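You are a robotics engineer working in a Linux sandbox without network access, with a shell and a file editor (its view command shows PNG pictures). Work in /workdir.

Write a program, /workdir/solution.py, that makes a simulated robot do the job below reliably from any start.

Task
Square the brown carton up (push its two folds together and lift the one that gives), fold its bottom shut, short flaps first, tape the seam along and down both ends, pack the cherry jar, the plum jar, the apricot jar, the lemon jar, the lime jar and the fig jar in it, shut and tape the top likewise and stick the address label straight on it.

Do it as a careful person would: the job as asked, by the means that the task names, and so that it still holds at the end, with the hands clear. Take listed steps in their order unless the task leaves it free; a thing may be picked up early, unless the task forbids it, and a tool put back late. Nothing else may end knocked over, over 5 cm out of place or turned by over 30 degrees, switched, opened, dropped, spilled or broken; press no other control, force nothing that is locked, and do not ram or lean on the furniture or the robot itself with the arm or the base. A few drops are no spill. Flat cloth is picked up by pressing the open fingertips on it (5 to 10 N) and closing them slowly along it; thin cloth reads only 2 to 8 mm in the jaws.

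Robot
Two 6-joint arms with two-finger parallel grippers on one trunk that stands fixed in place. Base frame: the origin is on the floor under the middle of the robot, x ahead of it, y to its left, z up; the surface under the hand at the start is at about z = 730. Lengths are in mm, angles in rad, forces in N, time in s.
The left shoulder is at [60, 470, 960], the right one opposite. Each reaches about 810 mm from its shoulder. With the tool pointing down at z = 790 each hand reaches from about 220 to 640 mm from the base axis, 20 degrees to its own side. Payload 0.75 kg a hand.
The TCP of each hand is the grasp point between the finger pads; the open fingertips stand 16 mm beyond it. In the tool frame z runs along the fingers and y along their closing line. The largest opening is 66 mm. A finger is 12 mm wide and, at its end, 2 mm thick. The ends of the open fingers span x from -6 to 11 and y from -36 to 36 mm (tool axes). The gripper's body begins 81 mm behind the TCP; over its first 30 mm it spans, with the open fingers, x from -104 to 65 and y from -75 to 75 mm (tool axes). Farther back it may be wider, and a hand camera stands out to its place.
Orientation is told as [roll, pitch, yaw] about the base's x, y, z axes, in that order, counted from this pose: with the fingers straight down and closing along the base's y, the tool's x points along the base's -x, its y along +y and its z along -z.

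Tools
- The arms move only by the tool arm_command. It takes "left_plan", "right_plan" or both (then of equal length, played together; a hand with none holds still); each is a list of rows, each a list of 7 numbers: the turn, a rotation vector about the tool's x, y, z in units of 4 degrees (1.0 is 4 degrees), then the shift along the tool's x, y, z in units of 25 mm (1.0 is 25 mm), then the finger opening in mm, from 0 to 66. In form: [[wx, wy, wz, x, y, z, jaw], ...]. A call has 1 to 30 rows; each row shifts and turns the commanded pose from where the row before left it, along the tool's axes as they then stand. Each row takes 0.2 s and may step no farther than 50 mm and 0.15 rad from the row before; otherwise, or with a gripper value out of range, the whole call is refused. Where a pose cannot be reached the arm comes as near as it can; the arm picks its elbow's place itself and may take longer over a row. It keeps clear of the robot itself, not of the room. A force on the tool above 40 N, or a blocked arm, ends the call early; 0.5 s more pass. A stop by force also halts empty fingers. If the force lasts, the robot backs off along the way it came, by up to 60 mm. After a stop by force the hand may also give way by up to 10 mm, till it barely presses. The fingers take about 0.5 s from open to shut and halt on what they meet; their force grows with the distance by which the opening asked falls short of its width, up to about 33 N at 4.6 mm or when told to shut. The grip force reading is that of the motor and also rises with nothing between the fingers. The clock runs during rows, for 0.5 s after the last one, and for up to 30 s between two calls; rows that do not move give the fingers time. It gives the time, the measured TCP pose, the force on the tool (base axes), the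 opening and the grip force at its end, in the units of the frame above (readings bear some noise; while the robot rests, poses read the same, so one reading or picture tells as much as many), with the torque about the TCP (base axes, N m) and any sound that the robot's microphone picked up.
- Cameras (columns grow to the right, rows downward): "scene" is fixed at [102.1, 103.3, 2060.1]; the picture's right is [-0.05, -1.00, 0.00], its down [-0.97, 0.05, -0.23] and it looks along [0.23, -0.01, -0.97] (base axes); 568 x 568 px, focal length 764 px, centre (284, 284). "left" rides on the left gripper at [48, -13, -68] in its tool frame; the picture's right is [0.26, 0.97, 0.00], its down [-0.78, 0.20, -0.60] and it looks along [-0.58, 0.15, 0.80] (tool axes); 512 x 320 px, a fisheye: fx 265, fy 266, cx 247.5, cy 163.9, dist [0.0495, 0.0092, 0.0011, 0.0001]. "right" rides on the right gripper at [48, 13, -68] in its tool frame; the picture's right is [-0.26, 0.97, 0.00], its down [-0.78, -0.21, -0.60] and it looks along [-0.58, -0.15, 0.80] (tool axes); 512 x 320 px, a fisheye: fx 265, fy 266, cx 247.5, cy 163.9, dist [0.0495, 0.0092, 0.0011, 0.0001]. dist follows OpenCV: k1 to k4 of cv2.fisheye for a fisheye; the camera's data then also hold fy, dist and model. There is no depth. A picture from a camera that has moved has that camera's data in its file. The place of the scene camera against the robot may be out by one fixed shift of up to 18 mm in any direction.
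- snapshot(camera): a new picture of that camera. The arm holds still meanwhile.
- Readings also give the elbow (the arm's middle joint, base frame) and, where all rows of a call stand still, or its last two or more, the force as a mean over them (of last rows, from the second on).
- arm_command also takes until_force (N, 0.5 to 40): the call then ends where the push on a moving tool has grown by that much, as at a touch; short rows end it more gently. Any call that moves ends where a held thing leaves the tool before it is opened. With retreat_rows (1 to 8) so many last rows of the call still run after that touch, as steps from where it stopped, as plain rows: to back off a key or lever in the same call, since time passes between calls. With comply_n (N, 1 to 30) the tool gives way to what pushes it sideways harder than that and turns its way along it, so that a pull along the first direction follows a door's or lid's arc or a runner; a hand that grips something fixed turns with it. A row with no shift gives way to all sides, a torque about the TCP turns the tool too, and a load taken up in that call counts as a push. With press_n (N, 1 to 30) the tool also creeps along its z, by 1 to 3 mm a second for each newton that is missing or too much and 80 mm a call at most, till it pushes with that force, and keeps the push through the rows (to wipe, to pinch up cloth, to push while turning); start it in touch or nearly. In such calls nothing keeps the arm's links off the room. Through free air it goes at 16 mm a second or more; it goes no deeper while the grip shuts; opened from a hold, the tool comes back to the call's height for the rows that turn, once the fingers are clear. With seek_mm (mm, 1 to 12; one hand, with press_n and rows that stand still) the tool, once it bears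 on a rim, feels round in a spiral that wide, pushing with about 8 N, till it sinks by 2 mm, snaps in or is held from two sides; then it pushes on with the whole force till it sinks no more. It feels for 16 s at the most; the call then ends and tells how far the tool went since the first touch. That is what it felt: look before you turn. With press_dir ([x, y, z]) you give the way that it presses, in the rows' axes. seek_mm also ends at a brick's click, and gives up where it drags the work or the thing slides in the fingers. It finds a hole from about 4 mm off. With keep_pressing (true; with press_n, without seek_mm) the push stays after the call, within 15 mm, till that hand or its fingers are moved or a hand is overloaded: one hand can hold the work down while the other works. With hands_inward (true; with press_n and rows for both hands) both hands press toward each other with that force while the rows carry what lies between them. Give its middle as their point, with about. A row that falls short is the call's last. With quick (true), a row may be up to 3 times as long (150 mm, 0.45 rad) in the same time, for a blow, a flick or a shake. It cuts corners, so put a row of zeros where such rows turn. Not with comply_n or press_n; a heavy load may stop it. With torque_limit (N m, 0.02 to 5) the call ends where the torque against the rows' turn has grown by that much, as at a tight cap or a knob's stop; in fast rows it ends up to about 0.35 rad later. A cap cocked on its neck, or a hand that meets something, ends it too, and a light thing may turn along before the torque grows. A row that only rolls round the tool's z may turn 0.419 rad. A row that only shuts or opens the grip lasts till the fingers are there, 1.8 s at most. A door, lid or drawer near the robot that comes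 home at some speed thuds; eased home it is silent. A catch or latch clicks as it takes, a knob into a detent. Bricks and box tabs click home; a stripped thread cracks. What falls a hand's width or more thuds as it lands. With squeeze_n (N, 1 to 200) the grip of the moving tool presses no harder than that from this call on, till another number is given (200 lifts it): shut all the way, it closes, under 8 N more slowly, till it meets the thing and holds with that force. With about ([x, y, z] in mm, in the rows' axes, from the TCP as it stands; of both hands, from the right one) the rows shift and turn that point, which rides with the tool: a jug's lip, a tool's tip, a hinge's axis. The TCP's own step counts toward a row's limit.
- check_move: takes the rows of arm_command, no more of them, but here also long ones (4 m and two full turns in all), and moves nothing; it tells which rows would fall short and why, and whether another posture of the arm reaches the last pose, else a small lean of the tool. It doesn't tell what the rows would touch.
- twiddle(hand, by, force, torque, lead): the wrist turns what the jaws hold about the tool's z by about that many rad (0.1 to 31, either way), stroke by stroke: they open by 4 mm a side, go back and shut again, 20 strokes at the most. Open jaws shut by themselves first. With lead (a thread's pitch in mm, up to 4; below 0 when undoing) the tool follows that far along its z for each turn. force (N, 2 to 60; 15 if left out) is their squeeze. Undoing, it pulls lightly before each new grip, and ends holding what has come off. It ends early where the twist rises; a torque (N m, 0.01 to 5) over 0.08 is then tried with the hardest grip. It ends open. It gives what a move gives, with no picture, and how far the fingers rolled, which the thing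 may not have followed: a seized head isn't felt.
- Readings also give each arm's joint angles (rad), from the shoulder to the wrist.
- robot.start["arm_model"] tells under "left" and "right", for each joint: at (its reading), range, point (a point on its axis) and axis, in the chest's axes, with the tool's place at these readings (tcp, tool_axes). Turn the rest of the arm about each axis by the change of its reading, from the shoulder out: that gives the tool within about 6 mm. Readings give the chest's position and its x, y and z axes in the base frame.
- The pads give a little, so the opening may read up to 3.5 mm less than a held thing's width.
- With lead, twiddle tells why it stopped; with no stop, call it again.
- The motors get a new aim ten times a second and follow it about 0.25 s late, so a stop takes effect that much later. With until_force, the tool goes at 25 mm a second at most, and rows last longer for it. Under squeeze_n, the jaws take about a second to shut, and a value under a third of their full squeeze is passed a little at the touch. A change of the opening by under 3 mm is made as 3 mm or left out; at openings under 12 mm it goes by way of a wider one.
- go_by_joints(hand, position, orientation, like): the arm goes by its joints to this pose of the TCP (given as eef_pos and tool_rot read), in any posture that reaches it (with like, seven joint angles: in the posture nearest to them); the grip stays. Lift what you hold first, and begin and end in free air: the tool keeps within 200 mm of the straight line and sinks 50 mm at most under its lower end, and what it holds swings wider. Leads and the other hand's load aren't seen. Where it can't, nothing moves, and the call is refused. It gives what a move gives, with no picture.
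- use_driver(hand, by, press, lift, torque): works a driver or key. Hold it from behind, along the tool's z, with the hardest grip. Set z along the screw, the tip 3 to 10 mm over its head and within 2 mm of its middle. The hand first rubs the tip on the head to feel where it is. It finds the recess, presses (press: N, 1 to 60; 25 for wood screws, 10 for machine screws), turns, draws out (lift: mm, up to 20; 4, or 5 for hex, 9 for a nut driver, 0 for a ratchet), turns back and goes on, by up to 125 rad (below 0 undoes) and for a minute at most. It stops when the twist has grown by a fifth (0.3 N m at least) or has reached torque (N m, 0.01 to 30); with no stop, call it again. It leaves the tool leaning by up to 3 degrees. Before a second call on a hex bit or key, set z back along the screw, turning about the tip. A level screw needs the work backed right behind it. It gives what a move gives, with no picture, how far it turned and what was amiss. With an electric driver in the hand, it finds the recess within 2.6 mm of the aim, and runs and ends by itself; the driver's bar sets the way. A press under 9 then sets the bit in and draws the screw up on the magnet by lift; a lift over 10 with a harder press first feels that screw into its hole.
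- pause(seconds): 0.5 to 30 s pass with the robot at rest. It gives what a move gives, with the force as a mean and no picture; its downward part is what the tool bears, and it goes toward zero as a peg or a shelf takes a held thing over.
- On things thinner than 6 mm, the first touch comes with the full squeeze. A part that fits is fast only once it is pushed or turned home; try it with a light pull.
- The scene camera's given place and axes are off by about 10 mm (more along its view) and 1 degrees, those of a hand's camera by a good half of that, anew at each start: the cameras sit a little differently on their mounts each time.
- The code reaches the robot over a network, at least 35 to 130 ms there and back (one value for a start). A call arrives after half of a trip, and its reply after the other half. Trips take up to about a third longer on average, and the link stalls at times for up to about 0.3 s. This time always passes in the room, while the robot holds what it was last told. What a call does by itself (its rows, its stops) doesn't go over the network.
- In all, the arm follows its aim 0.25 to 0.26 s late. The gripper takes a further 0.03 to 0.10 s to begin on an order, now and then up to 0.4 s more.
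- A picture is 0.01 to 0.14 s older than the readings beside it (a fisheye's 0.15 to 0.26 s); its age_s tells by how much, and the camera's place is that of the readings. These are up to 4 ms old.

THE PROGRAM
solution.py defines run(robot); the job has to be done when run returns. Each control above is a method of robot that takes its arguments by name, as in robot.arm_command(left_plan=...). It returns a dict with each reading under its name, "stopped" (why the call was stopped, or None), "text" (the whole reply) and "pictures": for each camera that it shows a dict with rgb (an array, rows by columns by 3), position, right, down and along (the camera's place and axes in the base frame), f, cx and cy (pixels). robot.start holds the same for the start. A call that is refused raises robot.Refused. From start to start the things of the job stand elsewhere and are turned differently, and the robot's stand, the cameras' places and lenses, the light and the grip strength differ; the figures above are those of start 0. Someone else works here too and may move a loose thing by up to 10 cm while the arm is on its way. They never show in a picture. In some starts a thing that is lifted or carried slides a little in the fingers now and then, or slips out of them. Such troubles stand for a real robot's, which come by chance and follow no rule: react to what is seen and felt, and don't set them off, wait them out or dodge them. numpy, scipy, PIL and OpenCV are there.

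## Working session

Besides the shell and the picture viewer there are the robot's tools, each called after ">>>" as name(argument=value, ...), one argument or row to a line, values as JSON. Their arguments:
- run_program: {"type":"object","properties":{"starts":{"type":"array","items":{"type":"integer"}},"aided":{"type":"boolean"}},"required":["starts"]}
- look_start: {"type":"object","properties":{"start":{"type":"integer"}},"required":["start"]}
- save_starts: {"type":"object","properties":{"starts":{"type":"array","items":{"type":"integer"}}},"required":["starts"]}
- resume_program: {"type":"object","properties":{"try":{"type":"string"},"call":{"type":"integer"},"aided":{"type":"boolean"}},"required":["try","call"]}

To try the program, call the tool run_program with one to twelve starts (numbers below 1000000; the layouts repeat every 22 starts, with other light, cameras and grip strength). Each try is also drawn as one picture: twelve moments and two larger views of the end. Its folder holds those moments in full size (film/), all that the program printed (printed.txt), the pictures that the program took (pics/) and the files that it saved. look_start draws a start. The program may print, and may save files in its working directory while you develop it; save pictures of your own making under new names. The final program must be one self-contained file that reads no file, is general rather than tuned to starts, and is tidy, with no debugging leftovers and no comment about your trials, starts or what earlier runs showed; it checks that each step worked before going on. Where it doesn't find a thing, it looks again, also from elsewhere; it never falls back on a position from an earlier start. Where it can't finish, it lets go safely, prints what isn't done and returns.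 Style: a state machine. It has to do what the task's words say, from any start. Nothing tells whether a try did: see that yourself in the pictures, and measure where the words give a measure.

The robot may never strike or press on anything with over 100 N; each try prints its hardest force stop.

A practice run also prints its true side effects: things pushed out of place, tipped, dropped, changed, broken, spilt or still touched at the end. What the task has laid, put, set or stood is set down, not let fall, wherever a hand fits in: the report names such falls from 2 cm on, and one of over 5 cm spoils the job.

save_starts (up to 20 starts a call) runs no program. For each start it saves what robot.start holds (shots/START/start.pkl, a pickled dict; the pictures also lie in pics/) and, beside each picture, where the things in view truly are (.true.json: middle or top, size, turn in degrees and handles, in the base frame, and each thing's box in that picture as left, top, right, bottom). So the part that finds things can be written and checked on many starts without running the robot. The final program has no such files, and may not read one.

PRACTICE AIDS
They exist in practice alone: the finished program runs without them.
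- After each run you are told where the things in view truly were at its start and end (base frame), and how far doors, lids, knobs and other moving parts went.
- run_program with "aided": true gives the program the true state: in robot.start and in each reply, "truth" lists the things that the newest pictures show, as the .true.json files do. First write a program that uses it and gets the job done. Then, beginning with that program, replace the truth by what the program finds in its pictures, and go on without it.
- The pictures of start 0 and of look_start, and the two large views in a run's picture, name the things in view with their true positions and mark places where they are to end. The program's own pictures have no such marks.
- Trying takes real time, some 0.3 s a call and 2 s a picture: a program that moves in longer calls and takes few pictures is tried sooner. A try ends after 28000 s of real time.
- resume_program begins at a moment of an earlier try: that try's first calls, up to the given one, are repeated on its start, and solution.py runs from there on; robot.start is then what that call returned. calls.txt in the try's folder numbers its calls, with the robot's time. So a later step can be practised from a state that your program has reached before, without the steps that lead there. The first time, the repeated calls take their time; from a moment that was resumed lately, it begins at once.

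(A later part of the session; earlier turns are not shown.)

```bash
cd /workdir; sed -n 290,560p src/f_job.py
```

```text
        jars = [Block(pose(p - 40 * Z), [0, 0, 20], JAR_RADIUS + 2) for other, p in self.jars.items() if other != name]
        return [*(carton or self.carton).parts, *feeder_blocks(self.label), *jars]

    def holds(self, lid, blocks):
        """The hands and leans with which a jar can be taken from a place."""
        ways = [(lean, jar_paths(lid, lean, blocks)) for lean in (12, -14, 28, -28, 42, -42)]
        for least in (0.2, 0.07):
            holds = [(side, lean) for lean, paths in ways for side in ('right', 'left') if self.rig.can(side, paths, least)]
            if holds:
                return holds
        return []

    def stays_in_reach(self, lid):
        """Whether a jar can still be taken from a place when the carton stands open."""
        return bool(self.holds(lid, [*OPEN_CARTON.parts, *feeder_blocks(self.label)]))

    def follow_jars(self):
        """Take a closer look at each jar that the scene camera no longer sees in its old place."""
        for name, old in self.jars.items():
            place = self.spot_jar(self.scene, name)
            if place is not None and np.linalg.norm(place - old) > 8:
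                self.jars[name] = self.find_jar(name)

    def go_over_jar(self, name, side, lean):
        """Bring a hand over a jar and make sure that it is still there. Gives the hand's way down, or None."""
        rig, old = self.rig, self.jars[name]
        rig.park(other(side))
        path, = rig.begin(66, **{side: jar_paths(old, lean, self.obstacles(name))})
        rig.move(**{side: path[1]}, mm=20)
        seen = self.spot_jar(rig.picture(side), name)
        self.jars[name] = self.find_jar(name) if seen is None else seen
        shift = self.jars[name] - old
        if np.linalg.norm(shift) > 12:
            return None
        if seen is None:
            rig.begin(66, **{side: [path]})
            rig.move(**{side: path[1]}, mm=20)
        return [shifted(T, shift) for T in path]

    def take_jar(self, name, side, lean):
        """Lift a jar; False if it turns out to stand elsewhere."""
        path = self.go_over_jar(name, side, lean)
        if path:
            self.lift_jar(name, side, path)
        return bool(path)

    def lift_jar(self, name, side, path):
        rig = self.rig
        rig.move(**{side: path[2:]}, mm=16, hold=1)
        self.note('at jar')
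        rig.grip(side, 0, hold=2)
        rig.loads[side], self.carried, self.missing = [[0, 0, 17, 30]], (side, path), name
        rig.move(**{side: path[-2::-1]}, mm=20)
        self.note('lifted')
        if rig[side].gap < 38:
            raise Trouble(f'the {name} jar is not in the hand')

    def set_jar(self, side, path, jaw):
        rig = self.rig
        rig.move(**{side: path[1:-1]}, mm=20)
        rig.settle(side, within=2.5)
        rig.move(**{side: path[-1]}, mm=12, hold=1)
        self.note('jar down')
        held = rig[side].gap > 38
        rig.grip(side, jaw, hold=1)
        rig.loads[side], self.carried = (), None
        rig.move(**{side: path[-2::-1]}, mm=22)
        if not held:
            raise Trouble('the jar has slipped out of the hand')
        self.missing = None

    def return_jar(self):
        side, path = self.carried
        self.rig.park(other(side))
        self.set_jar(side, *self.rig.begin(**{side: [path]}), jaw=62)
        self.look(self.carton)
        return self.next_state()

    def spots_for(self, name):
        """The free spots on the table, from those near a jar on."""
        spots = [spot for spot in bare_spots(self.scene) if all(np.linalg.norm(spot - p) > (25 if other == name else 70) for other, p in self.jars.items())]
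        return sorted(spots, key=lambda spot: np.linalg.norm(spot - self.jars[name]))

    def move_jar(self, name, *wishes):
        """Stand a jar on the nearest free spot that meets the first wish that can be met; False if there is none."""
        rig, blocks = self.rig, self.obstacles(name)
        holds = self.holds(self.jars[name], blocks)
        spots = self.spots_for(name)
        for spot in (spot for wish in wishes for spot in spots if holds and wish(spot)):
            for side, lean in holds:
                paths = jar_paths(spot, lean, blocks)
                if rig.can(side, paths, 0.2):
                    if self.take_jar(name, side, lean):
                        self.set_jar(side, *rig.begin(**{side: paths}), jaw=62)
                        self.jars[name] = spot
                    return True
        return False

    def find_loose(self, name):
        """Find a jar by its colour round its last known place, and look at it from close above."""
        def places(centre, reach):
            grid = np.array([(centre[0] + x, centre[1] + y, TABLE + JAR_RADIUS) for x, y in product(range(-reach, reach + 1, 5), repeat=2)])
            return grid[(self.clutter.distance(grid) > 5) & (grid[:, 0] < 695)]

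        rig, near = self.rig, self.jars[name]
        pictures = [*rig.peek(near, (360, 270, 430)[self.tries % 3]), self.glance()]
        hiding = [*self.carton.plates(Z), *[lid + JAR_SHAPE for other, lid in self.jars.items() if other != name]]
        jar = spot_loose(pictures, name, places(near, 180), hiding)
        if jar is None:
            return standing_pose(*self.find_jar(name)[:2], 0)
        middle = apply(jar, -JAR_HEIGHT / 2 * Z)
        closer = spot_loose(pictures + rig.peek(jar[:3, 3], 190, (-5, 8, 20, 32)), name, places(middle, 20), hiding)
        return jar if closer is None else closer

    def ways_to_pick_up(self, jar, holds, blocks):
        """The hands and holds with which a lying jar can be taken, each with its way down."""
        ways = ((side, hold, path) for hold in holds for path in ways_down([jar @ hold], blocks) for side in ('right', 'left'))
        return (way for way in ways if self.rig.best(way[0], way[2]) > 0.07)

    def set_right(self, name, jar, upright):
        """Stand a lying jar on a free spot, or lay it there such that it can be stood up; False if no hand can."""
        rig, blocks = self.rig, [*self.obstacles(name), self.clutter]
        for (side, hold, path), spot in product(self.ways_to_pick_up(jar, RIGHTING if upright else MOVING, blocks), self.spots_for(name)[:120:3]):
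            places = [(standing_pose if upright else fallen_pose)(*spot[:2], yaw) for yaw in range(0, 360, 20)]
            onward = ways_down([place @ hold for place in places if upright or any(self.ways_to_pick_up(place, RIGHTING[:1], blocks))], blocks)
            if rig.can(side, onward, 0.12):
                rig.park(other(side))
                rig.begin(66, **{side: [path]})
                rig.move(**{side: path[1:3]}, mm=20)
                rig.settle(side, within=2.5)
                self.lift_jar(name, side, path)
                self.set_jar(side, *rig.begin(**{side: onward}), jaw=66)
                self.jars[name], self.missing = spot, None if upright else name
                return True
        return False

    def pick_up(self):
        """Find a jar that has slipped or is not where it was, and stand it up if it lies on its side."""
        name = self.missing
        jar = self.find_loose(name)
        self.note(f'loose {np.round(apply(jar, -23 * Z))} {jar[2, 2]:.0f} {heading(jar[:3, 2]):.0f} {getattr(self.rig, "recent", {}).get(name + " jar")}')
        self.jars[name] = vec(*jar[:2, 3], LID_LEVEL)
        if jar[2, 2] > 0.5:
            self.missing = None
        elif not self.set_right(name, jar, upright=True) and not self.set_right(name, jar, upright=False):
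            return self.drag_away(name, lambda blocks: any(self.ways_to_pick_up(jar, RIGHTING + MOVING, [*blocks, self.clutter])))
        self.look(self.carton)
        return self.next_state()

    def clear_away(self, hinders):
        """Move one jar that hinders, or that would be out of reach for packing; False if none can or need be moved."""
        self.follow_jars()
        for name, p in sorted(self.jars.items(), key=lambda jar: jar[1][1]):
            if hinders(p) or not self.stays_in_reach(p):
                wishes = [lambda spot: not hinders(spot) and self.way_to_pack(name, spot, OPEN_CARTON, SLOTS[2:]),
                          lambda spot: not hinders(spot) and self.stays_in_reach(spot),
                          lambda spot: hinders(p) and not hinders(spot)]
                if self.move_jar(name, *wishes):
                    self.glance()
                    return True
        return False

    def make_room(self):
        flat = self.carton.middle
        if self.clear_away(lambda p: in_the_way(p, flat)):
            return 'make_room'
        distance, angle = apart(flat, FLAT_PLACE)
        return 'square' if distance < 22 and angle < 7 else 'slide'

    # ------------------------------------------------------------ setting the carton up

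    def slide_paths(self, side, spot, goal):
        """A hand's ways as it presses on the flat carton, so far left of its middle, and takes it to the goal."""
        s, paths = SIDE[side], []
        for swing, lean in product((0, -30, 30), (5, 18, 30)):
            press = tip([0, spot, 8 - s], turn(Z, swing) @ aim(leaning(-s * Y, lean), -X))
            path = [blend(self.carton.middle, goal, t) @ press for t in (0, 0.5, 1)]
            paths.append([shifted(path[0], 60 * Z), *path, shifted(path[-1], 50 * Z)])
        return self.rig.prefer(side, paths)

    def slide(self):
        """Bring the flat carton to where it is squared. Where not both hands reach, the left one first drags it by its leading side."""
        rig, flat, goal = self.rig, self.carton.middle, FLAT_PLACE
        choices = {side: self.slide_paths(side, 135 * s, goal) for side, s in SIDE.items()}
        if not all(rig.can(side, paths, 0.15) for side, paths in choices.items()):
            goal = blend(flat, FLAT_PLACE, 0.65)
            choices = {'left': self.slide_paths('left', math.copysign(60, (inv(flat) @ goal)[1, 3]), goal)}
        paths = dict(zip(choices, rig.begin(50, **choices)))
        rig.move(**{side: shifted(path[1], 6 * Z) for side, path in paths.items()}, mm=18)
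        rig.move(**{side: [path[1]] * 2 for side, path in paths.items()}, push=-7 * Z)
        self.note('pressed')
        rig.move(**{side: path[2:4] for side, path in paths.items()}, mm=12, deg=3, hold=1)
        self.note('slid')
        rig.move(**{side: path[4] for side, path in paths.items()}, mm=20, push=NO_PUSH)
        self.look(Lying(*apply(goal, 75 * Y)[:2], heading(goal[:3, 0]), 2))
        return self.next_state()

    def square(self):
        """Push the folds together, lift the one that gives, and bend the walls well past square so that they stay."""
        rig, folds = self.rig, Folds(self.carton, (12, 10, 14)[self.tries % 3])
        stages = [stage for stage in SQUARING if stage[0] > self.carton.opening + 4]
        outside = folds.hands(0, -14, -12) if self.carton.opening < 8 else folds.hands(self.carton.opening, -18, -18, stages[0][3], 0, 146, 8)
        rig.begin({'left': 0, 'right': folds.gap},
                  **{side: [[shifted(T, 60 * Z), T, *[folds.hands(*stage)[side] for stage in stages]]] for side, T in outside.items()})
        rig.move(**{side: shifted(T, 6 * Z) for side, T in outside.items()}, mm=15, hold=1)
        if self.carton.opening < 8:
            self.buckle(folds)
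        for stage in stages:
            rig.move(**folds.hands(*stage), mm=9, deg=4, push=folds.squeeze(11, 11) if stage[0] < 60 else NO_PUSH)
            self.note(f'{stage[0]} {folds.span(rig):.0f}')
        left, right, across = rig['left'].aimed, rig['right'].aimed, OPENED_PLACE[:3, 1]
        rig.move(left=[shifted(left, 22 * across + 10 * Z), shifted(left, 90 * across + 110 * Z)], mm=25)
        rig.move(right=shifted(right, 30 * across - 35 * Z), mm=8, hold=10)
        self.note('135')
        rig.move(right=[shifted(right, b * across + z * Z) for b, z in ((20, -5), (-10, 30), (-50, 70), (-100, 110))], mm=10)
        self.look(Lying(*OPENED_PLACE[:2, 3], heading(OPENED_PLACE[:3, 0]), 88), *Lying.hinges)
        return self.next_state()

    def buckle(self, folds):
        """The flat carton gives only to a push between its two layers, so the hands first feel for the table."""
        rig = self.rig
        left_depth, right_depth = rig.touch_down(*SIDE)
        folds.raised.update(left=7.5 - left_depth, right=6 - right_depth)
        self.note('down')
        rig.move(left=[folds.hands(0, -14, -12, lift=3)['left'], folds.hands(0, -7, -12)['left']], mm=8, hold=1)
        rig.settle('left', within=0.8)
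        self.note('near')
        rig.move(left=folds.hands(0, 20, -12)['left'], mm=5, hold=1)
        self.note('touch')
        rig.move(**{side: [T] * 3 for side, T in folds.hands(0, 16, -12).items()}, push=folds.squeeze(14, 10))
        flat = folds.span(rig)
        self.note(f'squeezed {flat:.0f}')
        rig.move(**folds.hands(0, 16, -12, tilt=11), mm=12, hold=1)
        self.note(f'lifted {folds.span(rig):.0f}')
        for force, lift in ((19, 2.5), (22, 4.5), (25, 6.5)):
            if flat - folds.span(rig) < 10:
                rig.move(left=[folds.hands(0, 24, -12, lift=lift)['left']] * 3, push=folds.squeeze(force, 0), hold=1)
                self.note(f'pushed {force} {folds.span(rig):.0f}')
        if flat - folds.span(rig) < 10:
            rig.move(**{side: [T] * 2 for side, T in folds.hands(0, 8, -12, lift=2).items()}, mm=6, push=NO_PUSH)
            raise Trouble('the carton does not give')

    def stand(self):
        """Take the upper bottom flap and stand the carton on its top end."""
        rig, lying = self.rig, self.carton
        start, yaw = lying.middle[:3, 3], lying.values[2]

        def hand(t):
            a = 90 * t
            middle = start + (FOLD_PLACE - start) * t * t
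            middle[2] = TABLE + 76 * cos(a) + 131 * sin(a) + 22 * min(1, 3 * t)
            tube = pose(middle, turn(Z, yaw + (FOLD_PLACE[2] - 90 - yaw) * t * t) @ turn(Y, a))
            pitch = turn(Y, 19 - 17 * t)
            return tube @ pose([-113, lying.slope[1] / 2, 74.5], aim(pitch @ level(-8), pitch @ Z))

        path = [hand(t) for t in np.linspace(0, 1, 13)]
        path[0], path[1] = shifted(path[0], 13 * Z), shifted(path[1], 5 * Z)
        rig.begin(45, left=[[backed(path[0], 45), *path]])
        rig.move(left=path[0], mm=15, hold=1)
        self.pinch('left')
        rig.move(left=path[1:], mm=18, deg=4)
        self.note('turned')
        rig.move(left=shifted(path[-1], -24 * Z), mm=8, hold=1)
        self.note('set')
        rig.grip('left', 45, hold=1)
        rig.move(left=shifted(path[-1], 30 * Z) @ pose(0 * Z, turn(X, -18)), mm=20)
        self.look(Standing(*FOLD_PLACE, 0, 0, 0, 0, 0, rim=BOTTOM_UP))
        return self.next_state()

    def pinch(self, side, least=0.6):
        self.rig.grip(side, 0, hold=2)
```

```bash
cd /workdir; sed -n 560,806p src/f_job.py
```

```text
        self.rig.grip(side, 0, hold=2)
        self.note(f'pinched {self.rig[side].gap}')
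        if self.rig[side].gap < least:
            raise Trouble(f'the {side} fingers have shut on nothing')

    # ------------------------------------------------------------ folding an end shut

    def flap_paths(self, i, place, angles):
        carton = self.carton
        flaps = [carton.flap(i), *[(carton if carton.upright else place).flap(i, a) for a in (carton.flaps[i], *angles)], place.flap(i)]
        path = [flap @ pose(60 * Z, DOWN) for flap in flaps]
        return either_roll([backed(path[0], 55), *path, backed(path[-1], 55)])

    def bend_flap(self, i, place, angles=(), side='left'):
        """Take a flap by its edge, and bend it through the angles while the carton goes to its place."""
        rig = self.rig
        path, = rig.begin(40, **{side: self.flap_paths(i, place, angles)})
        rig.move(**{side: path[1]}, mm=20, hold=1)
        self.pinch(side)
        rig.move(**{side: path[2:-1]}, mm=12, deg=4, hold=1)
        rig.grip(side, 40, hold=1)
        rig.move(**{side: path[-1]}, mm=25)
        self.look(place, 4 + i)
        return self.next_state()

    def crease(self):
        """Bend a short flap in between the long ones, where it keeps the carton square."""
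        carton = self.carton
        i = next(i for i in SHORT_FLAPS if carton.flaps[i] < 11)
        return self.bend_flap(i, Standing(*FOLD_PLACE, carton.skew / 2, *carton.flaps, rim=BOTTOM_UP).folded({i: 21}), (16, 32, 48, 35))

    def fingertip(self, i, angle, lean, along=0.0, out=47.0):
        """The pose in which shut fingers bear on the outside of a flap that is at this angle, so far along and out from its hinge."""
        inward = -self.carton.flap(i, 0)[:3, 1]
        return tip(apply(self.carton.flap(i, angle), [along, 0, out]), aim(leaning(inward, lean), cross(Z, inward)))

    def push_paths(self, side, i, start, last, rest, leans, along=0.0):
        """A fingertip's ways as it comes down outside a flap, pushes it in, lets it come back gently and leaves it."""
        angles, paths = (*np.linspace(max(start - 25, -35), last, 10), *np.linspace(last, rest - 22, 5)), []
        hinge = self.carton.flap(i, 0)
        sideways = math.copysign(1, cross(hinge[:3, 1], Z) @ (shoulder(side) - hinge[:3, 3]))
        for steeper, swing in ((0, 0), (10, 0), (20, 0), (10, 15), (20, 15), (20, 28), (30, 28)):
            path = [self.fingertip(i, a, np.interp(last - a, (10, 45), leans[::-1]) - steeper, along) for a in angles]
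            path = [about(apply(T, 16 * Z), hinge[:3, 1], sideways * swing) @ T for T in path]
            outside = shifted(path[0], max(FLAP * sin(-start) - 10, 0) * hinge[:3, 1])
            paths.append([shifted(outside, 50 * Z), outside, *path, shifted(path[-1], 80 * Z)])
        return self.rig.prefer(side, paths)

    def push_pair(self, flaps, last, rest, leans):
        """Push two opposite flaps in at once, so that the carton stays put."""
        rig = self.rig
        left, right = rig.begin(0, **{side: self.push_paths(side, i, self.carton.flaps[i], last, rest, leans) for side, i in zip(SIDE, flaps)})
        for part, mm, rows in ((slice(1, 2), 20, 0), (slice(2, 12), 10, 15), (slice(12, 17), 7, 0), (slice(17, 18), 25, 0)):
            rig.move(left=left[part], right=right[part], mm=mm, hold=rows)
            self.note('pair')
        self.look(self.carton.folded(dict.fromkeys(flaps, rest)), *[4 + i for i in flaps])
        return self.next_state()

    def fold_short(self):
        """Bend the short flaps as far as they go, so that they stay nearly level."""
        return self.push_pair(SHORT_FLAPS, *((136, 78) if self.carton.upright else (150, 82)), (52, 30))

    def raise_long(self):
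        return self.bend_flap(1, self.carton.moved(SHUT_PLACE).folded({1: -2}), (-25, -8, 12, 12, -2))

    def fold_over(self):
        """Fold the top's first long flap over the short ones, which the jars keep from being bent far enough to stay level.

        The right hand takes it loosely and so deep that its inner fingertip holds the near short flap down.
        """
        rig, carton = self.rig, self.carton
        stages = [*((a, 0, 5) for a in np.linspace(carton.flaps[1] / 2, 48, 6)), (44, 4, 5), (44, 3, 16), (44, 7, 28)]
        roll = [carton.flap(1, a) @ tip([-46, out, up], aim(leaning(X, 53), Y)) for a, out, up in stages]
        hold = [self.fingertip(0, a, 25, 10, 33) for a in (45, 110)]
        above = shifted(hold[1], 115 * Z - 10 * carton.u)
        roll, = rig.begin(40, right=either_roll([shifted(backed(roll[0], 70), 12 * Z), shifted(roll[0], 20 * Z), *roll, backed(roll[-1], 85)]))
        rig.move(right=roll[1:3], mm=12, hold=1)
        rig.grip('right', 10, hold=1)
        self.note('caged')
        rig.begin(0, left=[[above, *hold]])
        rig.move(left=hold, mm=15, hold=1)
        self.note('held')
        rig.move(right=roll[3:-4], mm=8, deg=3.5)
        self.note('48')
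        rig.move(left=above, mm=20)
        push, = rig.begin(left=self.push_paths('left', 1, 38, 94, 51, (45, 45), 20))
        rig.move(left=push[1:6], mm=15)
        self.note('taken')
        rig.move(right=roll[-4:-2], jaw=18, mm=4, hold=1)
        self.note('loose')
        rig.move(right=roll[-2], jaw=40, mm=8, hold=1)
        self.note('wide')
        rig.move(right=roll[-1], mm=15)
        self.note('out')
        rig.move(left=push[6:12], mm=8, hold=10)
        self.note('down')
        rig.move(left=push[12:17], mm=7)
        rig.move(left=push[17], mm=25)
        self.look(carton.folded({0: 87, 1: 50, 2: 87}), 5)
        return self.next_state()

    def roll_flap(self, i, angle):
        """The right hand's pose as it holds a long flap by its near end."""
        end = 1 if i == 1 else -1
        return self.carton.flap(i, angle) @ pose([-88 * end, 0, 56], aim(leaning(end * X, 65), -end * Y))

    def fold_long(self):
        """Roll the first long flap in while the other hand keeps the far short flap out of its way."""
        rig, carton = self.rig, self.carton
        roll = [self.roll_flap(3, a) for a in np.linspace(carton.flaps[3], 55, 5)] + [self.roll_flap(3, 72)]
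        hold = [self.fingertip(0, a, lean, -10, 53) for a, lean in ((60, 40), (100, 35))]
        rig.begin(40, right=[[backed(roll[0], 60), *roll]])
        rig.move(right=roll[0], mm=15, hold=1)
        self.pinch('right')
        rig.begin(0, left=[[shifted(hold[0], 70 * Z), *hold]])
        rig.move(left=hold, mm=15, hold=1)
        self.note('held')
        rig.move(right=roll[1:-1], mm=8, deg=3.5)
        self.note('55')
        rig.move(left=[shifted(hold[1], 25 * carton.u + 30 * Z), shifted(hold[1], 30 * carton.u + 30 * carton.v + 120 * Z)], mm=20)
        rig.park('left')
        rig.move(right=[roll[-1], self.roll_flap(3, 50)], mm=8, deg=4)
        self.expect(Standing(*np.add(TAPE_PLACE, DRAG), carton.skew, 85, carton.flaps[1], 85, 31, rim=carton.rim))
        rig.move(right=[self.roll_flap(3, 50), self.roll_flap(3, 43)], mm=12, deg=3, hold=1)
        rig.grip('right', 25, hold=1)
        rig.move(right=backed(rig['right'].aimed, 60), mm=20)
        self.look(self.carton, 7)
        return self.next_state()

    def fold_last(self):
        rig, carton = self.rig, self.carton
        roll = [self.roll_flap(1, a) for a in (*np.linspace(carton.flaps[1], 72, 6), 38)]
        roll, = rig.begin(40, right=either_roll([backed(roll[0], 60), *roll, backed(roll[-1], 60)]))
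        rig.move(right=roll[1], mm=15, hold=1)
        self.pinch('right')
        rig.move(right=roll[2:-1], mm=8, deg=4)
        rig.grip('right', 25, hold=1)
        rig.move(right=roll[-1], mm=20)
        self.look(carton.folded({1: 31}), 5)
        return self.next_state()

    def press_long(self):
        return self.push_pair(LONG_FLAPS, 98, 51, (45, 50))

    # ------------------------------------------------------------ taping

    def gun_path(self, gun):
        """From a view of the roll down to the handle; tilting so that the wrist stays bent, and askew where the forearm would be at its end."""
        for least, askew in product((0.15, 0.07), (0, 3, -3, 6, -6, 9, -9)):
            grasp = gun @ about(GUN_GRASP[:3, 3], Z, askew) @ GUN_GRASP
            path = [shifted(grasp @ pose(0 * Z, turn(Y, tilt)), height * Z - back * gun[:3, 0])
                    for back, height, tilt in ((25, 155, 22), (18, 90, 14), (16, 40, 7), (0, 0, 0))]
            if self.rig.can('left', [path], least):
                return path
        raise Trouble('the tape gun is out of reach')

    def fetch_gun(self):
        rig = self.rig
        rough = self.search(spot_gun, 'tape gun', [None, *SWEEP[::-1]])
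        rig.begin(56, left=[self.gun_path(rough)])
        gun = spot_gun(rig.picture('left'))
        self.note('gun', gun)
        if gun is None or apart(gun, rough)[0] > 30:
            raise Trouble('the tape gun has moved')
        path, = rig.begin(left=[self.gun_path(gun)])
        if self.gun_home is None or not self.gun_dropped and apart(self.gun_home[1][-1], path[-1])[0] > 35:
            self.gun_home = rig['left'].goal, path
        rig.move(left=path[1:-1], mm=16)
        rig.settle('left')
        rig.move(left=path[-1], mm=10, hold=1)
        self.note('at handle')
        if apart(rig['left'].at, path[-1])[0] > 14:
            raise Trouble('the hand does not get down to the handle')
        self.pinch('left', 15)
        self.gun_grip = gun_grip(42)
        rig.loads['left'] = gun_load(self.gun_grip)
        rig.move(left=path[-2::-1], mm=15, hold=3)
        self.feel_gun()
        return 'return_gun' if self.sealed else 'aim_gun'

    def feel_gun(self):
        """See how the gun hangs in the hand; False if the picture does not tell."""
        rig = self.rig
        grip = held_gun(rig.picture('left'), forward('left', rig['left'].q), self.gun_grip)
        self.note('grip', grip)
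        if rig['left'].gap < 15:
            raise Trouble('the tape gun has slipped out of the hand')
        if grip is not None:
            self.gun_grip, rig.loads['left'] = grip, gun_load(grip)
        return grip is not None

    def bar(self, u, v, height):
        """The pose in which the right fingers lie across the top of the carton."""
        return self.carton.T @ tip([u + 10, v, 8 + height], turn(Z, -15) @ aim(leaning(Y, 62), X))

    def roller(self, stage):
        """The left hand's pose and its push at a stage of the roller's way; the gun yields a little in the grip."""
        u, height, slant, along, up = stage
        force, back = vec(along, 0, up), -vec(cos(slant), 0, sin(slant))
        gun = pose([u, -SIDE_YIELD, height + LOW_SAG * (self.carton.upright and max(u, height) < 0)], aim(Y, cross(Y, back)))
        hand = gun @ inv(self.gun_grip)
        torque = cross(gun[:3, 3] - hand[:3, 3], force)[1] / 1000
        return self.carton.T @ about(hand[:3, 3], Y, -GRIP_YIELD * torque) @ hand, -self.carton.T[:3, :3] @ force

    def aim_gun(self):
        self.rig.begin(left=[[self.roller(stage)[0] for part in ROLLER_WAY.values() for stage in part]])
        if not self.feel_gun() and not self.feel_gun():
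            raise Trouble('the tape gun does not show in the hand')
        self.note('aimed')
        return 'hold_shut'

    def hold_shut(self):
        rig = self.rig
        path = [self.bar(50, 38, 85), self.bar(50, 38, 55), self.bar(50, 24, 0)]
        rig.begin(30, right=[path])
        rig.move(right=path[1], mm=20)
        rig.move(right=path[2], mm=8, push=-10 * Z)
        rig.move(right=[path[2]] * 3, push=-22 * Z, hold=1)
        self.note('held')
        shut, agreement = fit_carton([rig.picture('scene')], self.carton.folded({1: 90, 3: 90}), (), [lid + JAR_SHAPE for lid in self.jars.values()])
        self.note(f'refit {agreement:.2f} {np.round(shut.values[:4] - self.carton.values[:4], 1)}')
        if agreement < 0.62:
            raise Trouble('the flaps do not lie shut')
        self.expect(shut.folded(dict(enumerate(self.carton.flaps))))
        return 'tape'

    def roll(self, stages, mm=7, hold=0):
        """Take the roller through the stages. Gives how often the tape was heard to rip off the roll, and to snap."""
        rig = self.rig
        rig.heard.clear()
        for stage in stages:
            hand, push = self.roller(stage)
            rig.move(left=between(rig['left'].aimed, hand, 4), push=push, mm=mm, deg=4, hold=hold)
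            self.note(f'{stage[:2]} f{stage[3]:.0f} {dict(rig.heard)}')
        return rig.heard.copy()

    def poise(self, stages):
        """Bring the roller through free air to where it is to land."""
        self.roll(stages, 16)
        self.feel_gun()
        self.roll(stages[-1:], 16)
        self.rig.settle('left')

    def press_roller(self, stage, forces, sound):
        """At a stage on an end wall, press ever harder till the sound is heard. Gives the force at which it came, or None."""
        for force in forces:
            heard = self.roll([(*stage[:3], math.copysign(force, stage[3]), 0)], hold=2)
```

```bash
cd /workdir; cat src/c_travel.py src/e_label.py
```

```text
# ---------------------------------------------------------------- travel through free air

PARK = vec(0.55, -0.35, 1.93, 0, 1.56, 0)
# Balls that cover a hand: x, y, z in tool axes, and the radius.
HAND_BALLS = np.array([[2, -34, 8, 9], [2, 34, 8, 9], [-6, -42, -35, 20], [-6, 42, -35, 20], [-8, -58, -92, 22], [-8, 58, -92, 22],
                       [-8, 0, -105, 36], [47, 0, -84, 22], [-80, 0, -100, 30], [0, 0, -155, 45], [0, 0, -205, 45]], float)


class Block:
    """A box-shaped obstacle: its pose and its half sizes, and a radius by which it is larger all round."""

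    def __init__(self, T, half, radius=0.0):
        self.into, self.half, self.radius = inv(T), np.asarray(half, float), radius

    def distance(self, points):
        out = np.abs(apply(self.into, points)) - self.half
        return np.linalg.norm(np.maximum(out, 0), axis=-1) + np.minimum(out.max(-1), 0) - self.radius


def is_clear(path, blocks, balls=HAND_BALLS):
    """Whether the hand keeps off the blocks in all of these poses."""
    points = np.array([apply(T, balls[:, :3]) for T in path])
    return all(np.min(block.distance(points) - balls[:, 3]) > 4 for block in blocks)


TABLE_TOP = Block(pose([500, 0, 640]), [900, 900, 140])  # with the low things on it
STAND = Block(pose([0, 0, 740]), [182, 900, 98])
LEAFLET = Block(pose([790, 350, 800], turn(Y, 35)), [70, 330, 250])
WALL = Block(pose([500, 705, 1000]), [900, 100, 900])


def arm_balls(side, q, load=()):
    T, joints, _ = chain(side, q)
    balls = np.vstack([HAND_BALLS, *load])
    forearm = np.linspace(joints[2], joints[3], 4, endpoint=False)
    return np.vstack([apply(T, balls[:, :3]), forearm]), np.append(balls[:, 3], [42] * 4)


def other(side):
    return 'right' if side == 'left' else 'left'


class Traveller(Rig):
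    """A rig that finds its own way between the places where it works."""

    def __init__(self, robot):
        super().__init__(robot)
        self.blocks, self.loads = {}, {side: () for side in SIDE}

    def clearance(self, side, q, beside=None):
        points, radii = arm_balls(side, q, self.loads[side])
        room = min(np.min(block.distance(points) - radii) for block in [TABLE_TOP, STAND, LEAFLET, WALL, *self.blocks.values()])
        theirs, sizes = arm_balls(other(side), self[other(side)].goal if beside is None else beside, self.loads[other(side)])
        return min(room, np.min(np.linalg.norm(points[:, None] - theirs, axis=-1) - radii[:, None] - sizes))

    def ease(self, side, q, path):
        """The least margin from the joints' ends, a straight wrist and the furniture on the way from posture q through the poses."""
        worst = 0.35
        for A, B in zip(path[:1] + path, path):
            for T in between(A, B, steps(A, B, 40, 8)):
                last, q = q, nearest_posture(side, T, q)
                if q is None:
                    return -1.0
                points, radii = arm_balls(side, q - self[side].offset, self.loads[side])
                room = min(np.min(block.distance(points) - radii) for block in (STAND, LEAFLET))
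                worst = min(worst, margin(side, q - self[side].offset), 2 * wrist_bend(last, q)[0] - 0.1, 0.1 + room / 100)
        return worst

    def best(self, side, path):
        return max((self.ease(side, q, path) for q in postures(side, path[0])), default=-1)

    def can(self, side, paths, least=0.25):
        return any(self.ease(side, q, path) > least for path in paths for q in postures(side, path[0])[:1])

    def prefer(self, side, paths, least=0.16):
        """The first of the paths that the arm follows with ease; all of them if there is no such one."""
        return next(([path] for path in paths if self.can(side, [path], least)), paths)

    def entry(self, side, paths):
        """Of equally good paths, the one that the arm follows best, and the posture in which to begin it."""
        options = []
        for path in paths:
            for q in postures(side, path[0]):
                room = self.ease(side, q, path)
                if room > 0.04:
                    flipped = q[4] < 0.15
                    options.append((room * 8 - np.abs(q - PARK)[3:].sum() / 3 - 2 * flipped, q, path))
        if not options:
            raise OutOfReach(f'the {side} hand has no way to work at {np.round(paths[0][0][:3, 3])}')
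        return max(options, key=lambda option: option[0])[1:]

    def vias(self, side, q):
        """Postures by which to leave posture q or to come to it: with the tool higher up, the shoulder lifted or the waist turned in."""
        T, vias = forward(side, q), [q - (0, 0.15, 0, 0, 0, 0), q - (0, 0.35, 0, 0, 0, 0), q - (min(q[0] - 0.7, 0), 0.35, 0, 0, 0, 0)]
        for height in (940, 1020, 1120):
            options = [nearest_posture(side, shifted(T, max(height - T[2, 3], 30) * Z + toward), q)
                       for toward in (0 * Z, 70 * unit((shoulder(side) - T[:3, 3]) * (1, 1, 0)))]
            vias += [option for option in options if margin(side, option) > 0.08 and option[4] * q[4] > 0][:1]
        return vias

    def route(self, side, q):
        """The stops on the shortest way to a posture, where coming near to things counts as a long detour."""
        stops = np.array([self[side].goal, q, PARK, *self.vias(side, self[side].goal), *self.vias(side, q)])
        costs, checked = np.max(np.abs(stops[:, None] - stops) * (2, 2, 2, 1, 1, 1), axis=-1) + 0.1, set()
        while True:
            onward, way = dijkstra(costs, indices=1, return_predecessors=True)[1], [0]
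            while way[-1] != 1:
                way.append(onward[way[-1]])
            fresh = {(min(leg), max(leg)) for leg in zip(way, way[1:])} - checked
            if not fresh:
                return list(stops[way[1:]])
            for a, b in fresh:
                postures_on_leg = np.linspace(stops[a], stops[b], int(5 * costs[a, b]) + 5)
                costs[[a, b], [b, a]] *= 1 + np.mean([max(20 - self.clearance(side, p), 0) ** 2 for p in postures_on_leg]) / 10
            checked |= fresh

    def track(self, side, stops):
        """The postures, row by row, on the way through the stops."""
        track, pace = [self[side].goal], 0.65 if len(self.loads[side]) else 1.0
        for q in stops:
            n = max(steps(forward(side, track[-1]), forward(side, q), 42 * pace, 7.5 * pace), math.ceil(np.abs(q - track[-1]).max() / 0.2))
            track += list(np.linspace(track[-1], q, n + 1)[1:])
        return track[1:]

    def follow(self, side, stops, jaw):
        """Go through the stops. Rows cannot take the wrist through straight, so there it goes by its joints."""
        start, ahead = self[side].goal, []
        for stop in stops:
            if start[4] * stop[4] < 0:
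                straight, bend = start + (stop - start) * start[4] / (start[4] - stop[4]), np.eye(6)[4] * np.sign(stop[4])
                self.play({side: self.track(side, ahead + [straight - 0.3 * bend])}, jaw, NO_PUSH)
                self.go_by_joints(side, straight + 0.3 * bend)
                ahead = []
            start, ahead = stop, ahead + [stop]
        self.play({side: self.track(side, ahead)}, jaw, NO_PUSH)

    def travel(self, jaw=None, **goals):
        """Bring one hand or both to postures, keeping clear of the room and of each other."""
        if len(goals) == 2 and all(q[4] * self[side].goal[4] > 0 for side, q in goals.items()):
            tracks = {side: self.track(side, self.route(side, q)) for side, q in goals.items()}
            n = max(map(len, tracks.values()))
            tracks = {side: track + track[-1:] * (n - len(track)) for side, track in tracks.items()}
            apiece = min(self.clearance(side, q, PARK) for side in tracks for q in tracks[side])
            if min(self.clearance('left', a, b) for a, b in zip(tracks['left'], tracks['right'])) > min(15, apiece - 1):
                return self.play(tracks, jaw, NO_PUSH)
        for side in sorted(goals, key=lambda side: -self.clearance(side, goals[side])):
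            self.follow(side, self.route(side, goals[side]), jaw)

    def begin(self, jaw=None, **choices):
        """Travel to the first pose of the best of each hand's paths. Gives the paths that were chosen."""
        chosen = {side: self.entry(side, paths) for side, paths in choices.items()}
        self.travel(jaw, **{side: q for side, (q, _) in chosen.items()})
        self.settle(*chosen)
        return [path for _, path in chosen.values()]

    def park(self, *sides):
        goals = {side: PARK for side in sides or SIDE if np.abs(self[side].goal - PARK).max() > 0.05}
        if goals:
            self.travel(**goals)
        for side in sorted(self.unsure.intersection(goals)):
            self.go_by_joints(side, PARK)

    def peek(self, target, distance=360, tilts=(32, 44, 20, 56, 8, 68, -5)):
        """Pictures of a place from those of the empty hands that can have it in view above their open fingers."""
        goals = dict.fromkeys(SIDE, PARK)
        for side in SIDE:
            toward = unit((target - shoulder(side)) * (1, 1, 0))
            views = [pose(target - far * leaning(toward, tilt), aim(leaning(toward, tilt - 21), cross(Z, toward)))
                     for far in (distance, 0.8 * distance) for tilt in tilts]
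            goals[side] = next((q for T in views for q in postures(side, T)[:1]
                                if self.ease(side, q, [T]) > 0.15 and self.clearance(side, q, goals[other(side)]) > 25), PARK)
        self.travel(66, **goals)
        return [self.picture(side) for side in SIDE if goals[side] is not PARK]

    def back_off(self, side, away):
        """Draw a hand away from whatever it touches, and then up, as far as it goes with ease."""
        arm = self[side]
        home = unit((shoulder(side) - arm.aimed[:3, 3]) * (1, 1, 0))
        firsts = [shifted(arm.aimed, share * away + inward * home) for share, inward in ((1, 0), (0.6, 0), (0.6, 15), (0.3, 25))]
        paths = [[first, shifted(first, rise * Z + inward * home)] for first in firsts for rise in (100, 50, 10) for inward in (0, 35)]
        with suppress(OutOfReach, Stopped):
            self.move(**{side: max(paths, key=lambda path: min(self.ease(side, arm.goal, path), 0.06))}, mm=15)


def either_roll(path):
    """A path, and the same with the fingers changing places."""
    return [list(path), [T @ pose(0 * Z, turn(Z, 180)) for T in path]]


# ---------------------------------------------------------------- the label
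# Its frame is in its middle, x from the end that overhangs the feeder to the other one.

LABEL_HALF, LABEL_LEVEL = vec(57, 38), TABLE + 75


def feeder_blocks(label):
    """The feeder, and the end of the label that stands out from it."""
    return [Block(label @ pose([24, 0, -38]), [60, 61, 38]), Block(label, [*LABEL_HALF, 1])]


LABEL_TILT, LABEL_PINCH = 22, vec(-40, 0, 0)


def label_holds(side):
    """Poses, in the label's frame, in which a hand pinches the free end from its own side."""
    return [tip(LABEL_PINCH, turn(Y, LABEL_TILT) @ turn(Z, -SIDE[side] * swing) @ aim(X, up * Z)) for swing in (30, 15, 45, 60, 75, 0) for up in (1, -1)]


def peel_path(label, hold):
    before = backed(hold, 35)
    return [label @ T for T in (shifted(before, 70 * Z), before, hold, shifted(hold, vec(-8, 0, 25)), shifted(hold, vec(0, 0, 110)))]


def lay_path(place, hold):
    """The far end of the label meets the carton first; the hand comes down about that end, and draws out."""
    arc = [about(LABEL_HALF[0] * X, Y, a) @ about(LABEL_PINCH, Y, -a) @ hold for a in (40, 22, 12, 4)]
    return [place @ T for T in (*arc, shifted(arc[-1], vec(-45, 0, 10)))]


def touch_paths(side, place):
    """The ways in which a hand presses on the label, spot by spot from its far end on, and keeps out of the other hand's way."""
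    paths = []
    for toward, lean in {'left': ((180, 25), (205, 25), (225, 25), (230, 38)), 'right': ((73, 42), (88, 42), (73, 30))}[side]:
        touches = [place @ tip([along, 0, 1], aim(leaning(level(toward), lean), level(toward + 90))) for along in (48, 28, 8, -10, -30, -48)]
        paths += either_roll([shifted(touches[0], 55 * Z), *touches, shifted(touches[3], 60 * Z)])
    return paths


def spot_label(picture):
    """The label's pose on its feeder, or None: a pale oblong with a dark frame round three of its sides."""
    step, reach = 3.0, 29
    colours, shown, points = plan_view(picture, (360, -400), (840, 320), LABEL_LEVEL, step)
    light = np.where(shown, np.clip(colours.min(2), 0.4, 1.3), 0.8).astype(np.float32)
    grid = np.stack(np.meshgrid(*[np.arange(-reach, reach + 1) * step] * 2, [0], indexing='ij'), -1)[:, :, 0]
    best = 0.5, None
    for yaw in range(-48, 49, 4):
        a, b, _ = np.moveaxis(grid @ turn(Z, yaw), -1, 0)
        inside = (np.abs(a) < LABEL_HALF[0] - 1) & (np.abs(b) < LABEL_HALF[1] - 1) & (a > -20)
        frame = (-20 < a) & (a < 78) & (np.abs(b) < 56) & ((a > LABEL_HALF[0] + 1) | (np.abs(b) > LABEL_HALF[1] + 1))
        score = cv2.filter2D(light, -1, (inside / inside.sum() - frame / frame.sum()).astype(np.float32))
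        if score.max() > best[0]:
            best = score.max(), pose(points[np.unravel_index(score.argmax(), score.shape)], turn(Z, yaw))
    traced = None if best[1] is None else trace_label(picture, best[1])
    return best[1] if traced is None else traced


def trace_label(picture, label):
    """Fit the label's edges near a guess of its pose. Gives its pose, or None if too little of them shows."""
    light = balanced(picture).min(2)
    spots = [(a, b) for a in np.linspace(-50, 50, 15) for b in (-38, 38)] + [(a, b) for a in (-57, 57) for b in np.linspace(-32, 32, 11)]
    spots = np.array([(a, b, 0) for a, b in spots])
    outward = np.sign(spots) * (np.abs(spots) == (*LABEL_HALF, 1))
    terms = np.column_stack([outward[:, :2], np.cross(spots, outward)[:, 2]])
    for reach in (12, 6, 4):
        offsets = np.linspace(-reach, reach, 41)
        pixels = picture.project(apply(label, spots[:, None] + outward[:, None] * offsets[:, None]))
        profile = cv2.GaussianBlur(sample(light, pixels), (5, 1), 1.2)
        fall = np.gradient(np.maximum.accumulate(profile[:, ::-1], axis=1), axis=1)[:, ::-1]
        peak = np.maximum(fall - 0.6 * fall.max(1, keepdims=True), 1e-9)
        edge, seen = peak @ offsets / peak.sum(1), picture.shows(pixels[:, 20]) & (np.ptp(profile, axis=1) > 0.12)
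        weight = seen.astype(float)
        for _ in range(8):
            fit = np.linalg.solve(terms.T * weight @ terms + np.diag([0.01, 0.01, 10]), terms.T * weight @ edge)
            miss = edge - terms @ fit
            weight = seen / (1 + (miss / 1.0) ** 2)
        label = label @ pose([*fit[:2], 0], roll_z(fit[2]))
    good = seen & (np.abs(miss) < 2)
    return label if good[:30].sum() > 14 and good[30:].sum() > 6 else None
```

```bash
cd /workdir; cat dev/env.py /tmp/k2.py /tmp/ed1.py dev/lg.sh; cat src/d_carton.py
```

```text
import sys, glob, pickle
exec(''.join(open(f).read() for f in sorted(glob.glob('/workdir/src/[a-y]_*.py'))))
np.set_printoptions(precision=2, suppress=True, linewidth=170)
class _R: start = pickle.load(open('/workdir/shots/0/start.pkl', 'rb'))
job = Job(_R); rig = job.rig
def best(side, paths):
    return max([rig.ease(side, q, p) for p in paths for q in postures(side, p[0])] + [-1])
def limits(side, path):
    q = postures(side, path[0]); 
    if not q: return 'far'
    q = q[0]; out = [q]
    for T in path[1:]:
        q = nearest_posture(side, T, q)
        if q is None: return 'far'
        out.append(q)
    return np.min(out, 0), np.max(out, 0)
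import types
M = types.ModuleType('sol'); sys.modules['sol'] = M; M.__dict__.update(globals())
def ck(run, state, k=0):
    global job, rig
    job, _ = pickle.load(open(sorted(glob.glob(f'/workdir/runs/{run}*/ck_*_{state}.pkl'))[k], 'rb')); rig = job.rig
    for a in rig.arms.values(): a.__dict__.setdefault('bearing', np.zeros(3))
def pic(f):
    d = pickle.load(open(f, 'rb')); p = Picture.__new__(Picture); p.__dict__.update(d['pic']); return p, d

def _ints(v): return np.round(v).astype(int).tolist()
import sys, glob, re, pickle
sys.path.insert(0, '/workdir/dev')
from env import *
from env import _ints
job, st = pickle.load(open(glob.glob('runs/101_start87/ck_*_flip.pkl')[0], 'rb')); g = job.rig; job.tries = 0
for place in [(344,45,38),(313,23,44),(320,30,37),(300,10,37),(330,40,48),(360,60,37),(370,40,37),(340,20,30),(340,70,45),(315,60,40),(355,25,45)]:
    job.carton = job.carton.moved(place)
    print(place, [[round(max(g.best(side, job.stroke(side, 0, along, sw)) for sw in (0,5,-5,10,15)), 2) for side in SIDE] for along in (6, 25, 45, -15)])
import re
def sub(f, a, b):
    s = open(f).read(); assert s.count(a) == 1, (f, a, s.count(a)); open(f, 'w').write(s.replace(a, b))
def cut(f, start, end, new):
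    s = open(f).read(); i = s.index(start); j = s.index(end, i); open(f, 'w').write(s[:i] + new + s[j:])
# lg.sh run start from-pattern nlines  (no per-call lines unless 5th arg)
f=$(ls -d /workdir/runs/$1*_start$2)/log.txt
if [ -n "$5" ]; then grep -A $4 -m1 -- "$3" $f; else grep -v '^     #' $f | grep -A $4 -m1 -- "$3"; fi | cut -c1-${W:-200}


# ---------------------------------------------------------------- the carton

LONG, SHORT, DEEP, FLAP, CARD = 210.0, 150.0, 112.0, 75.0, 3.0
SHORT_FLAPS, LONG_FLAPS = (0, 2), (1, 3)
BOTTOM_UP, UPRIGHT = TABLE + FLAP + DEEP, TABLE + CARD + DEEP  # the height of the upper rim


class Lying:
    """The carton flat or on its side. Its frame is on the table under the lower long wall, x toward its top end."""

    parts, strides, hinges = (), np.diag([4.0, 4, 1.5, 3]), [3]

    def __init__(self, x, y, yaw, opening):
        self.values, self.opening = vec(x, y, yaw, opening), opening
        self.T = pose([x, y, TABLE], turn(Z, yaw))
        self.slope = vec(0, -cos(opening), sin(opening)) * SHORT
        self.middle = self.T @ pose(self.slope / 2)

    def changed(self, values):
        return Lying(*values)

    def bent(self, hinge):
        """The values with other openings and the same middle."""
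        return [vec(*apply(self.middle, cos(a) * SHORT / 2 * Y)[:2], self.values[2], a) for a in (2, *range(10, 111, 8))]

    def plates(self, eye):
        """The corners of each wall with its two flaps, in the order in which they cover each other."""
        along, slant = vec(DEEP / 2 + FLAP, 0, 0), turn(X, -self.opening)
        lower, upper = (CORNERS * (along + (0, 105, 1.6)) + lift for lift in (1.6 * Z, self.slope + 3.6 * Z + 1.6 * unit(self.slope)))
        ends = [(CORNERS * (along + (-4, 75, 1.6))) @ slant.T + self.slope / 2 + 3 * Z + side * (105 + 1.6 * sin(self.opening)) * Y
                for side in (-1, 1)]
        ends = ends if apply(inv(self.middle), eye) @ slant[:, 2] > 0 else ends[::-1]
        return [apply(self.T, plate) for plate in (lower, *ends, upper)]

    def block(self):
        return Block(self.middle, [DEEP / 2 + FLAP, (LONG + abs(self.slope[1])) / 2, self.slope[2] / 2 + 8])


class Standing:
    """The carton on one end. Its frame is in the middle of the upper rim, x along the long walls.

    The upper flaps are numbered from +x round to the left; their angles count inward from upright.
    """

    strides, hinges = np.vstack([np.diag([4.0, 4, 2, 2, 5, 5, 5, 5]), [0, 0, 2, -2, 0, 0, 0, 0]]), [5, 7, 4, 6]

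    def __init__(self, x, y, yaw, skew, *flaps, rim, slack=0.0):
        self.values, self.yaw, self.skew, self.flaps, self.rim = vec(x, y, yaw, skew, *flaps), yaw, skew, vec(*flaps), rim
        self.T, self.slack = pose([x, y, rim], turn(Z, yaw)), slack
        self.u, self.v, self.upright = self.T[:3, 0], self.T[:3, 1], rim == UPRIGHT

    def flap(self, i, angle=None):
        """A flap's frame: in the middle of its hinge, y out of its outer face and z toward its edge."""
        sign = 1 if i < 2 else -1
        if i in SHORT_FLAPS:
            place, outward = vec(sign * 106, 0, -4), sign * level(self.skew)
        else:
            place, outward = sign * 76 * level(90 + self.skew), sign * Y
        return self.T @ pose(place, aim(Z, outward) @ turn(X, self.flaps[i] if angle is None else angle))

    def changed(self, values):
        return Standing(*values, rim=self.rim)

    def bent(self, hinge):
        """The values with one flap at other angles."""
        return [np.where(np.arange(8) == hinge, a, self.values) for a in range(-66, 91, 6)]

    def plates(self, eye):
        """The corners of the floor, if there is one yet, of each wall and of each upper flap, in the order in which they cover each other."""
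        height, shear = (self.rim - TABLE) / 2, np.array([X, level(90 + self.skew), Z])
        floor = [CORNERS * (105, 75, 1) - (2 * height - 5) * Z] * self.upright
        walls = [CORNERS * half + middle for sign in (1, -1) for half, middle in
                 (((1.6, 76, height - 2), (106.5 * sign, 0, -height - 2)), ((106, 1.6, height), (0, 76.5 * sign, -height)))]
        walls.sort(key=lambda wall: (apply(inv(self.T), eye) - wall.mean(0))[:2] @ unit(wall.mean(0)[:2]))
        frames = [self.flap(i) for i in range(4)]
        order = sorted(range(4), key=lambda i: (apply(inv(frames[i]), eye)[1] > 0, i % 2, -np.linalg.norm(frames[i][:3, 3] - eye)))
        flaps = [apply(frames[i], CORNERS * ((71, 102)[i % 2], 1.6, FLAP / 2) + FLAP / 2 * Z) for i in order]
        return [apply(self.T, plate @ shear) for plate in floor + walls] + flaps

    def folded(self, angles):
        return Standing(*self.values[:4], *[angles.get(i, a) for i, a in enumerate(self.flaps)], rim=self.rim)

    def moved(self, place, slack=0.0):
        return Standing(*place, 0, *self.flaps, rim=self.rim, slack=slack)

    def stands_at(self, place, mm, deg):
        return np.linalg.norm(self.values[:2] - place[:2]) < mm and abs(self.yaw - place[2]) < deg

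    def block(self):
        out = FLAP * np.sin(np.radians(np.clip(-self.flaps, 0, 90)))
        top = self.rim + FLAP * max(map(cos, self.flaps))
        return Block(shifted(self.T, ((top + TABLE) / 2 - self.rim) * Z),
                     [108 + out[::2].max(), 78 + out[1::2].max(), (top - TABLE) / 2])

    @cached_property
    def parts(self):
        """Blocks that cover the walls and the upper flaps, with so many mm of slack."""
        body = Block(shifted(self.T, (TABLE - self.rim) / 2 * Z), [108, 78, (self.rim - TABLE) / 2], self.slack)
        return [body] + [Block(self.flap(i) @ pose(FLAP / 2 * Z), [(SHORT, LONG)[i % 2] / 2, 2, FLAP / 2], self.slack) for i in range(4)]


def middle_of(carton):
    return np.vstack(carton.plates(Z)).mean(0)


class CartonFit:
    """How well cartons near a guess fit the brown shape and its edges in some pictures, at so many mm to a pixel.

    What the clutter covers, a list of convex solids, tells nothing.
    """

    def __init__(self, pictures, guess, scale, clutter):
        reach = np.linalg.norm(np.vstack(guess.plates(Z)) - middle_of(guess), axis=1).max() + 20 * scale - 10
        self.guess, self.views = guess, [View(picture, middle_of(guess), reach, scale) for picture in pictures]
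        self.browns = [is_brown(view.colours) * (view.shown & (view.draw(clutter) == 0)) for view in self.views]

    def drawings(self, values):
        carton = self.guess.changed(values)
        return [view.draw(carton.plates(view.origin)) for view in self.views]

    def score(self, values):
        doubt = np.abs(values - self.guess.values) / np.abs(self.guess.strides).max(0)
        return sum(view.area_support(image > 0, brown) + 4 * view.edge_support(image)
                   for view, brown, image in zip(self.views, self.browns, self.drawings(values))) - 60 * np.sqrt(doubt).sum() * len(self.views)

    def agreement(self, values):
        """The share of the brown shape that agrees with the carton's outline."""
        wrong = right = 0
        for brown, image in zip(self.browns, self.drawings(values)):
            rim = (cv2.dilate(image, np.ones((21, 21))) > 0) & (image == 0)
            wrong += np.sum((image > 0) & (brown < -0.5)) + np.sum(rim & (brown > 0.5))
            right += np.sum((image > 0) & (brown > 0))
        return (right - wrong) / max(right, 1)

    def climb(self, values, hinges, sizes):
        """Better values near these; of the hinges only those listed may bend."""
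        fixed = [hinge for hinge in self.guess.hinges if hinge not in hinges]
        return climb(self.score, values, [stride for stride in self.guess.strides if not stride[fixed].any()], sizes)


def fit_carton(pictures, guess, hinges, clutter=()):
    """The carton near a guess that best fits the pictures, with some hinges free to be at any angle; and how well it agrees."""
    values = CartonFit(pictures, guess, 4.0, clutter).climb(guess.values, (), (4, 2, 1, 0.5))
    fit = CartonFit(pictures, guess.changed(values), 1.6, clutter)
    values = fit.climb(values, (), (0.5, 0.25))
    for hinge in hinges:
        values = max([values, *guess.changed(values).bent(hinge)], key=fit.score)
    values = fit.climb(values, guess.hinges if hinges else (), (0.5, 0.25, 0.25, 0.12))
    return guess.changed(values), fit.agreement(values)


def spot_carton(pictures, guess):
    """The guess, moved to the largest patch that the pictures agree to be brown, and turned to fit it."""
    views = [plan_view(picture, (100, -400), (800, 700), middle_of(guess)[2], 8.0) for picture in pictures]
    brown = sum(shown * (is_brown(colours) > 0) for colours, shown, _ in views) / (sum(shown for _, shown, _ in views) + 0.5)
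    brown = cv2.GaussianBlur(np.float32(brown), (0, 0), 10, borderType=cv2.BORDER_CONSTANT)
    place, values = views[0][2][np.unravel_index(brown.argmax(), brown.shape)], guess.values.copy()
    values[:2] += (place - middle_of(guess))[:2]
    pictures = sorted(pictures, key=lambda picture: -picture.shows(picture.project(place + 150 * CIRCLE)).sum())[:3]
    fit = CartonFit(pictures, guess.changed(values), 6.0, ())
    turned = [fit.climb(values + a * np.eye(len(values))[2], (), (4, 2, 1)) for a in range(-45, 46, 15)]
    return guess.changed(max(turned, key=fit.score))
```

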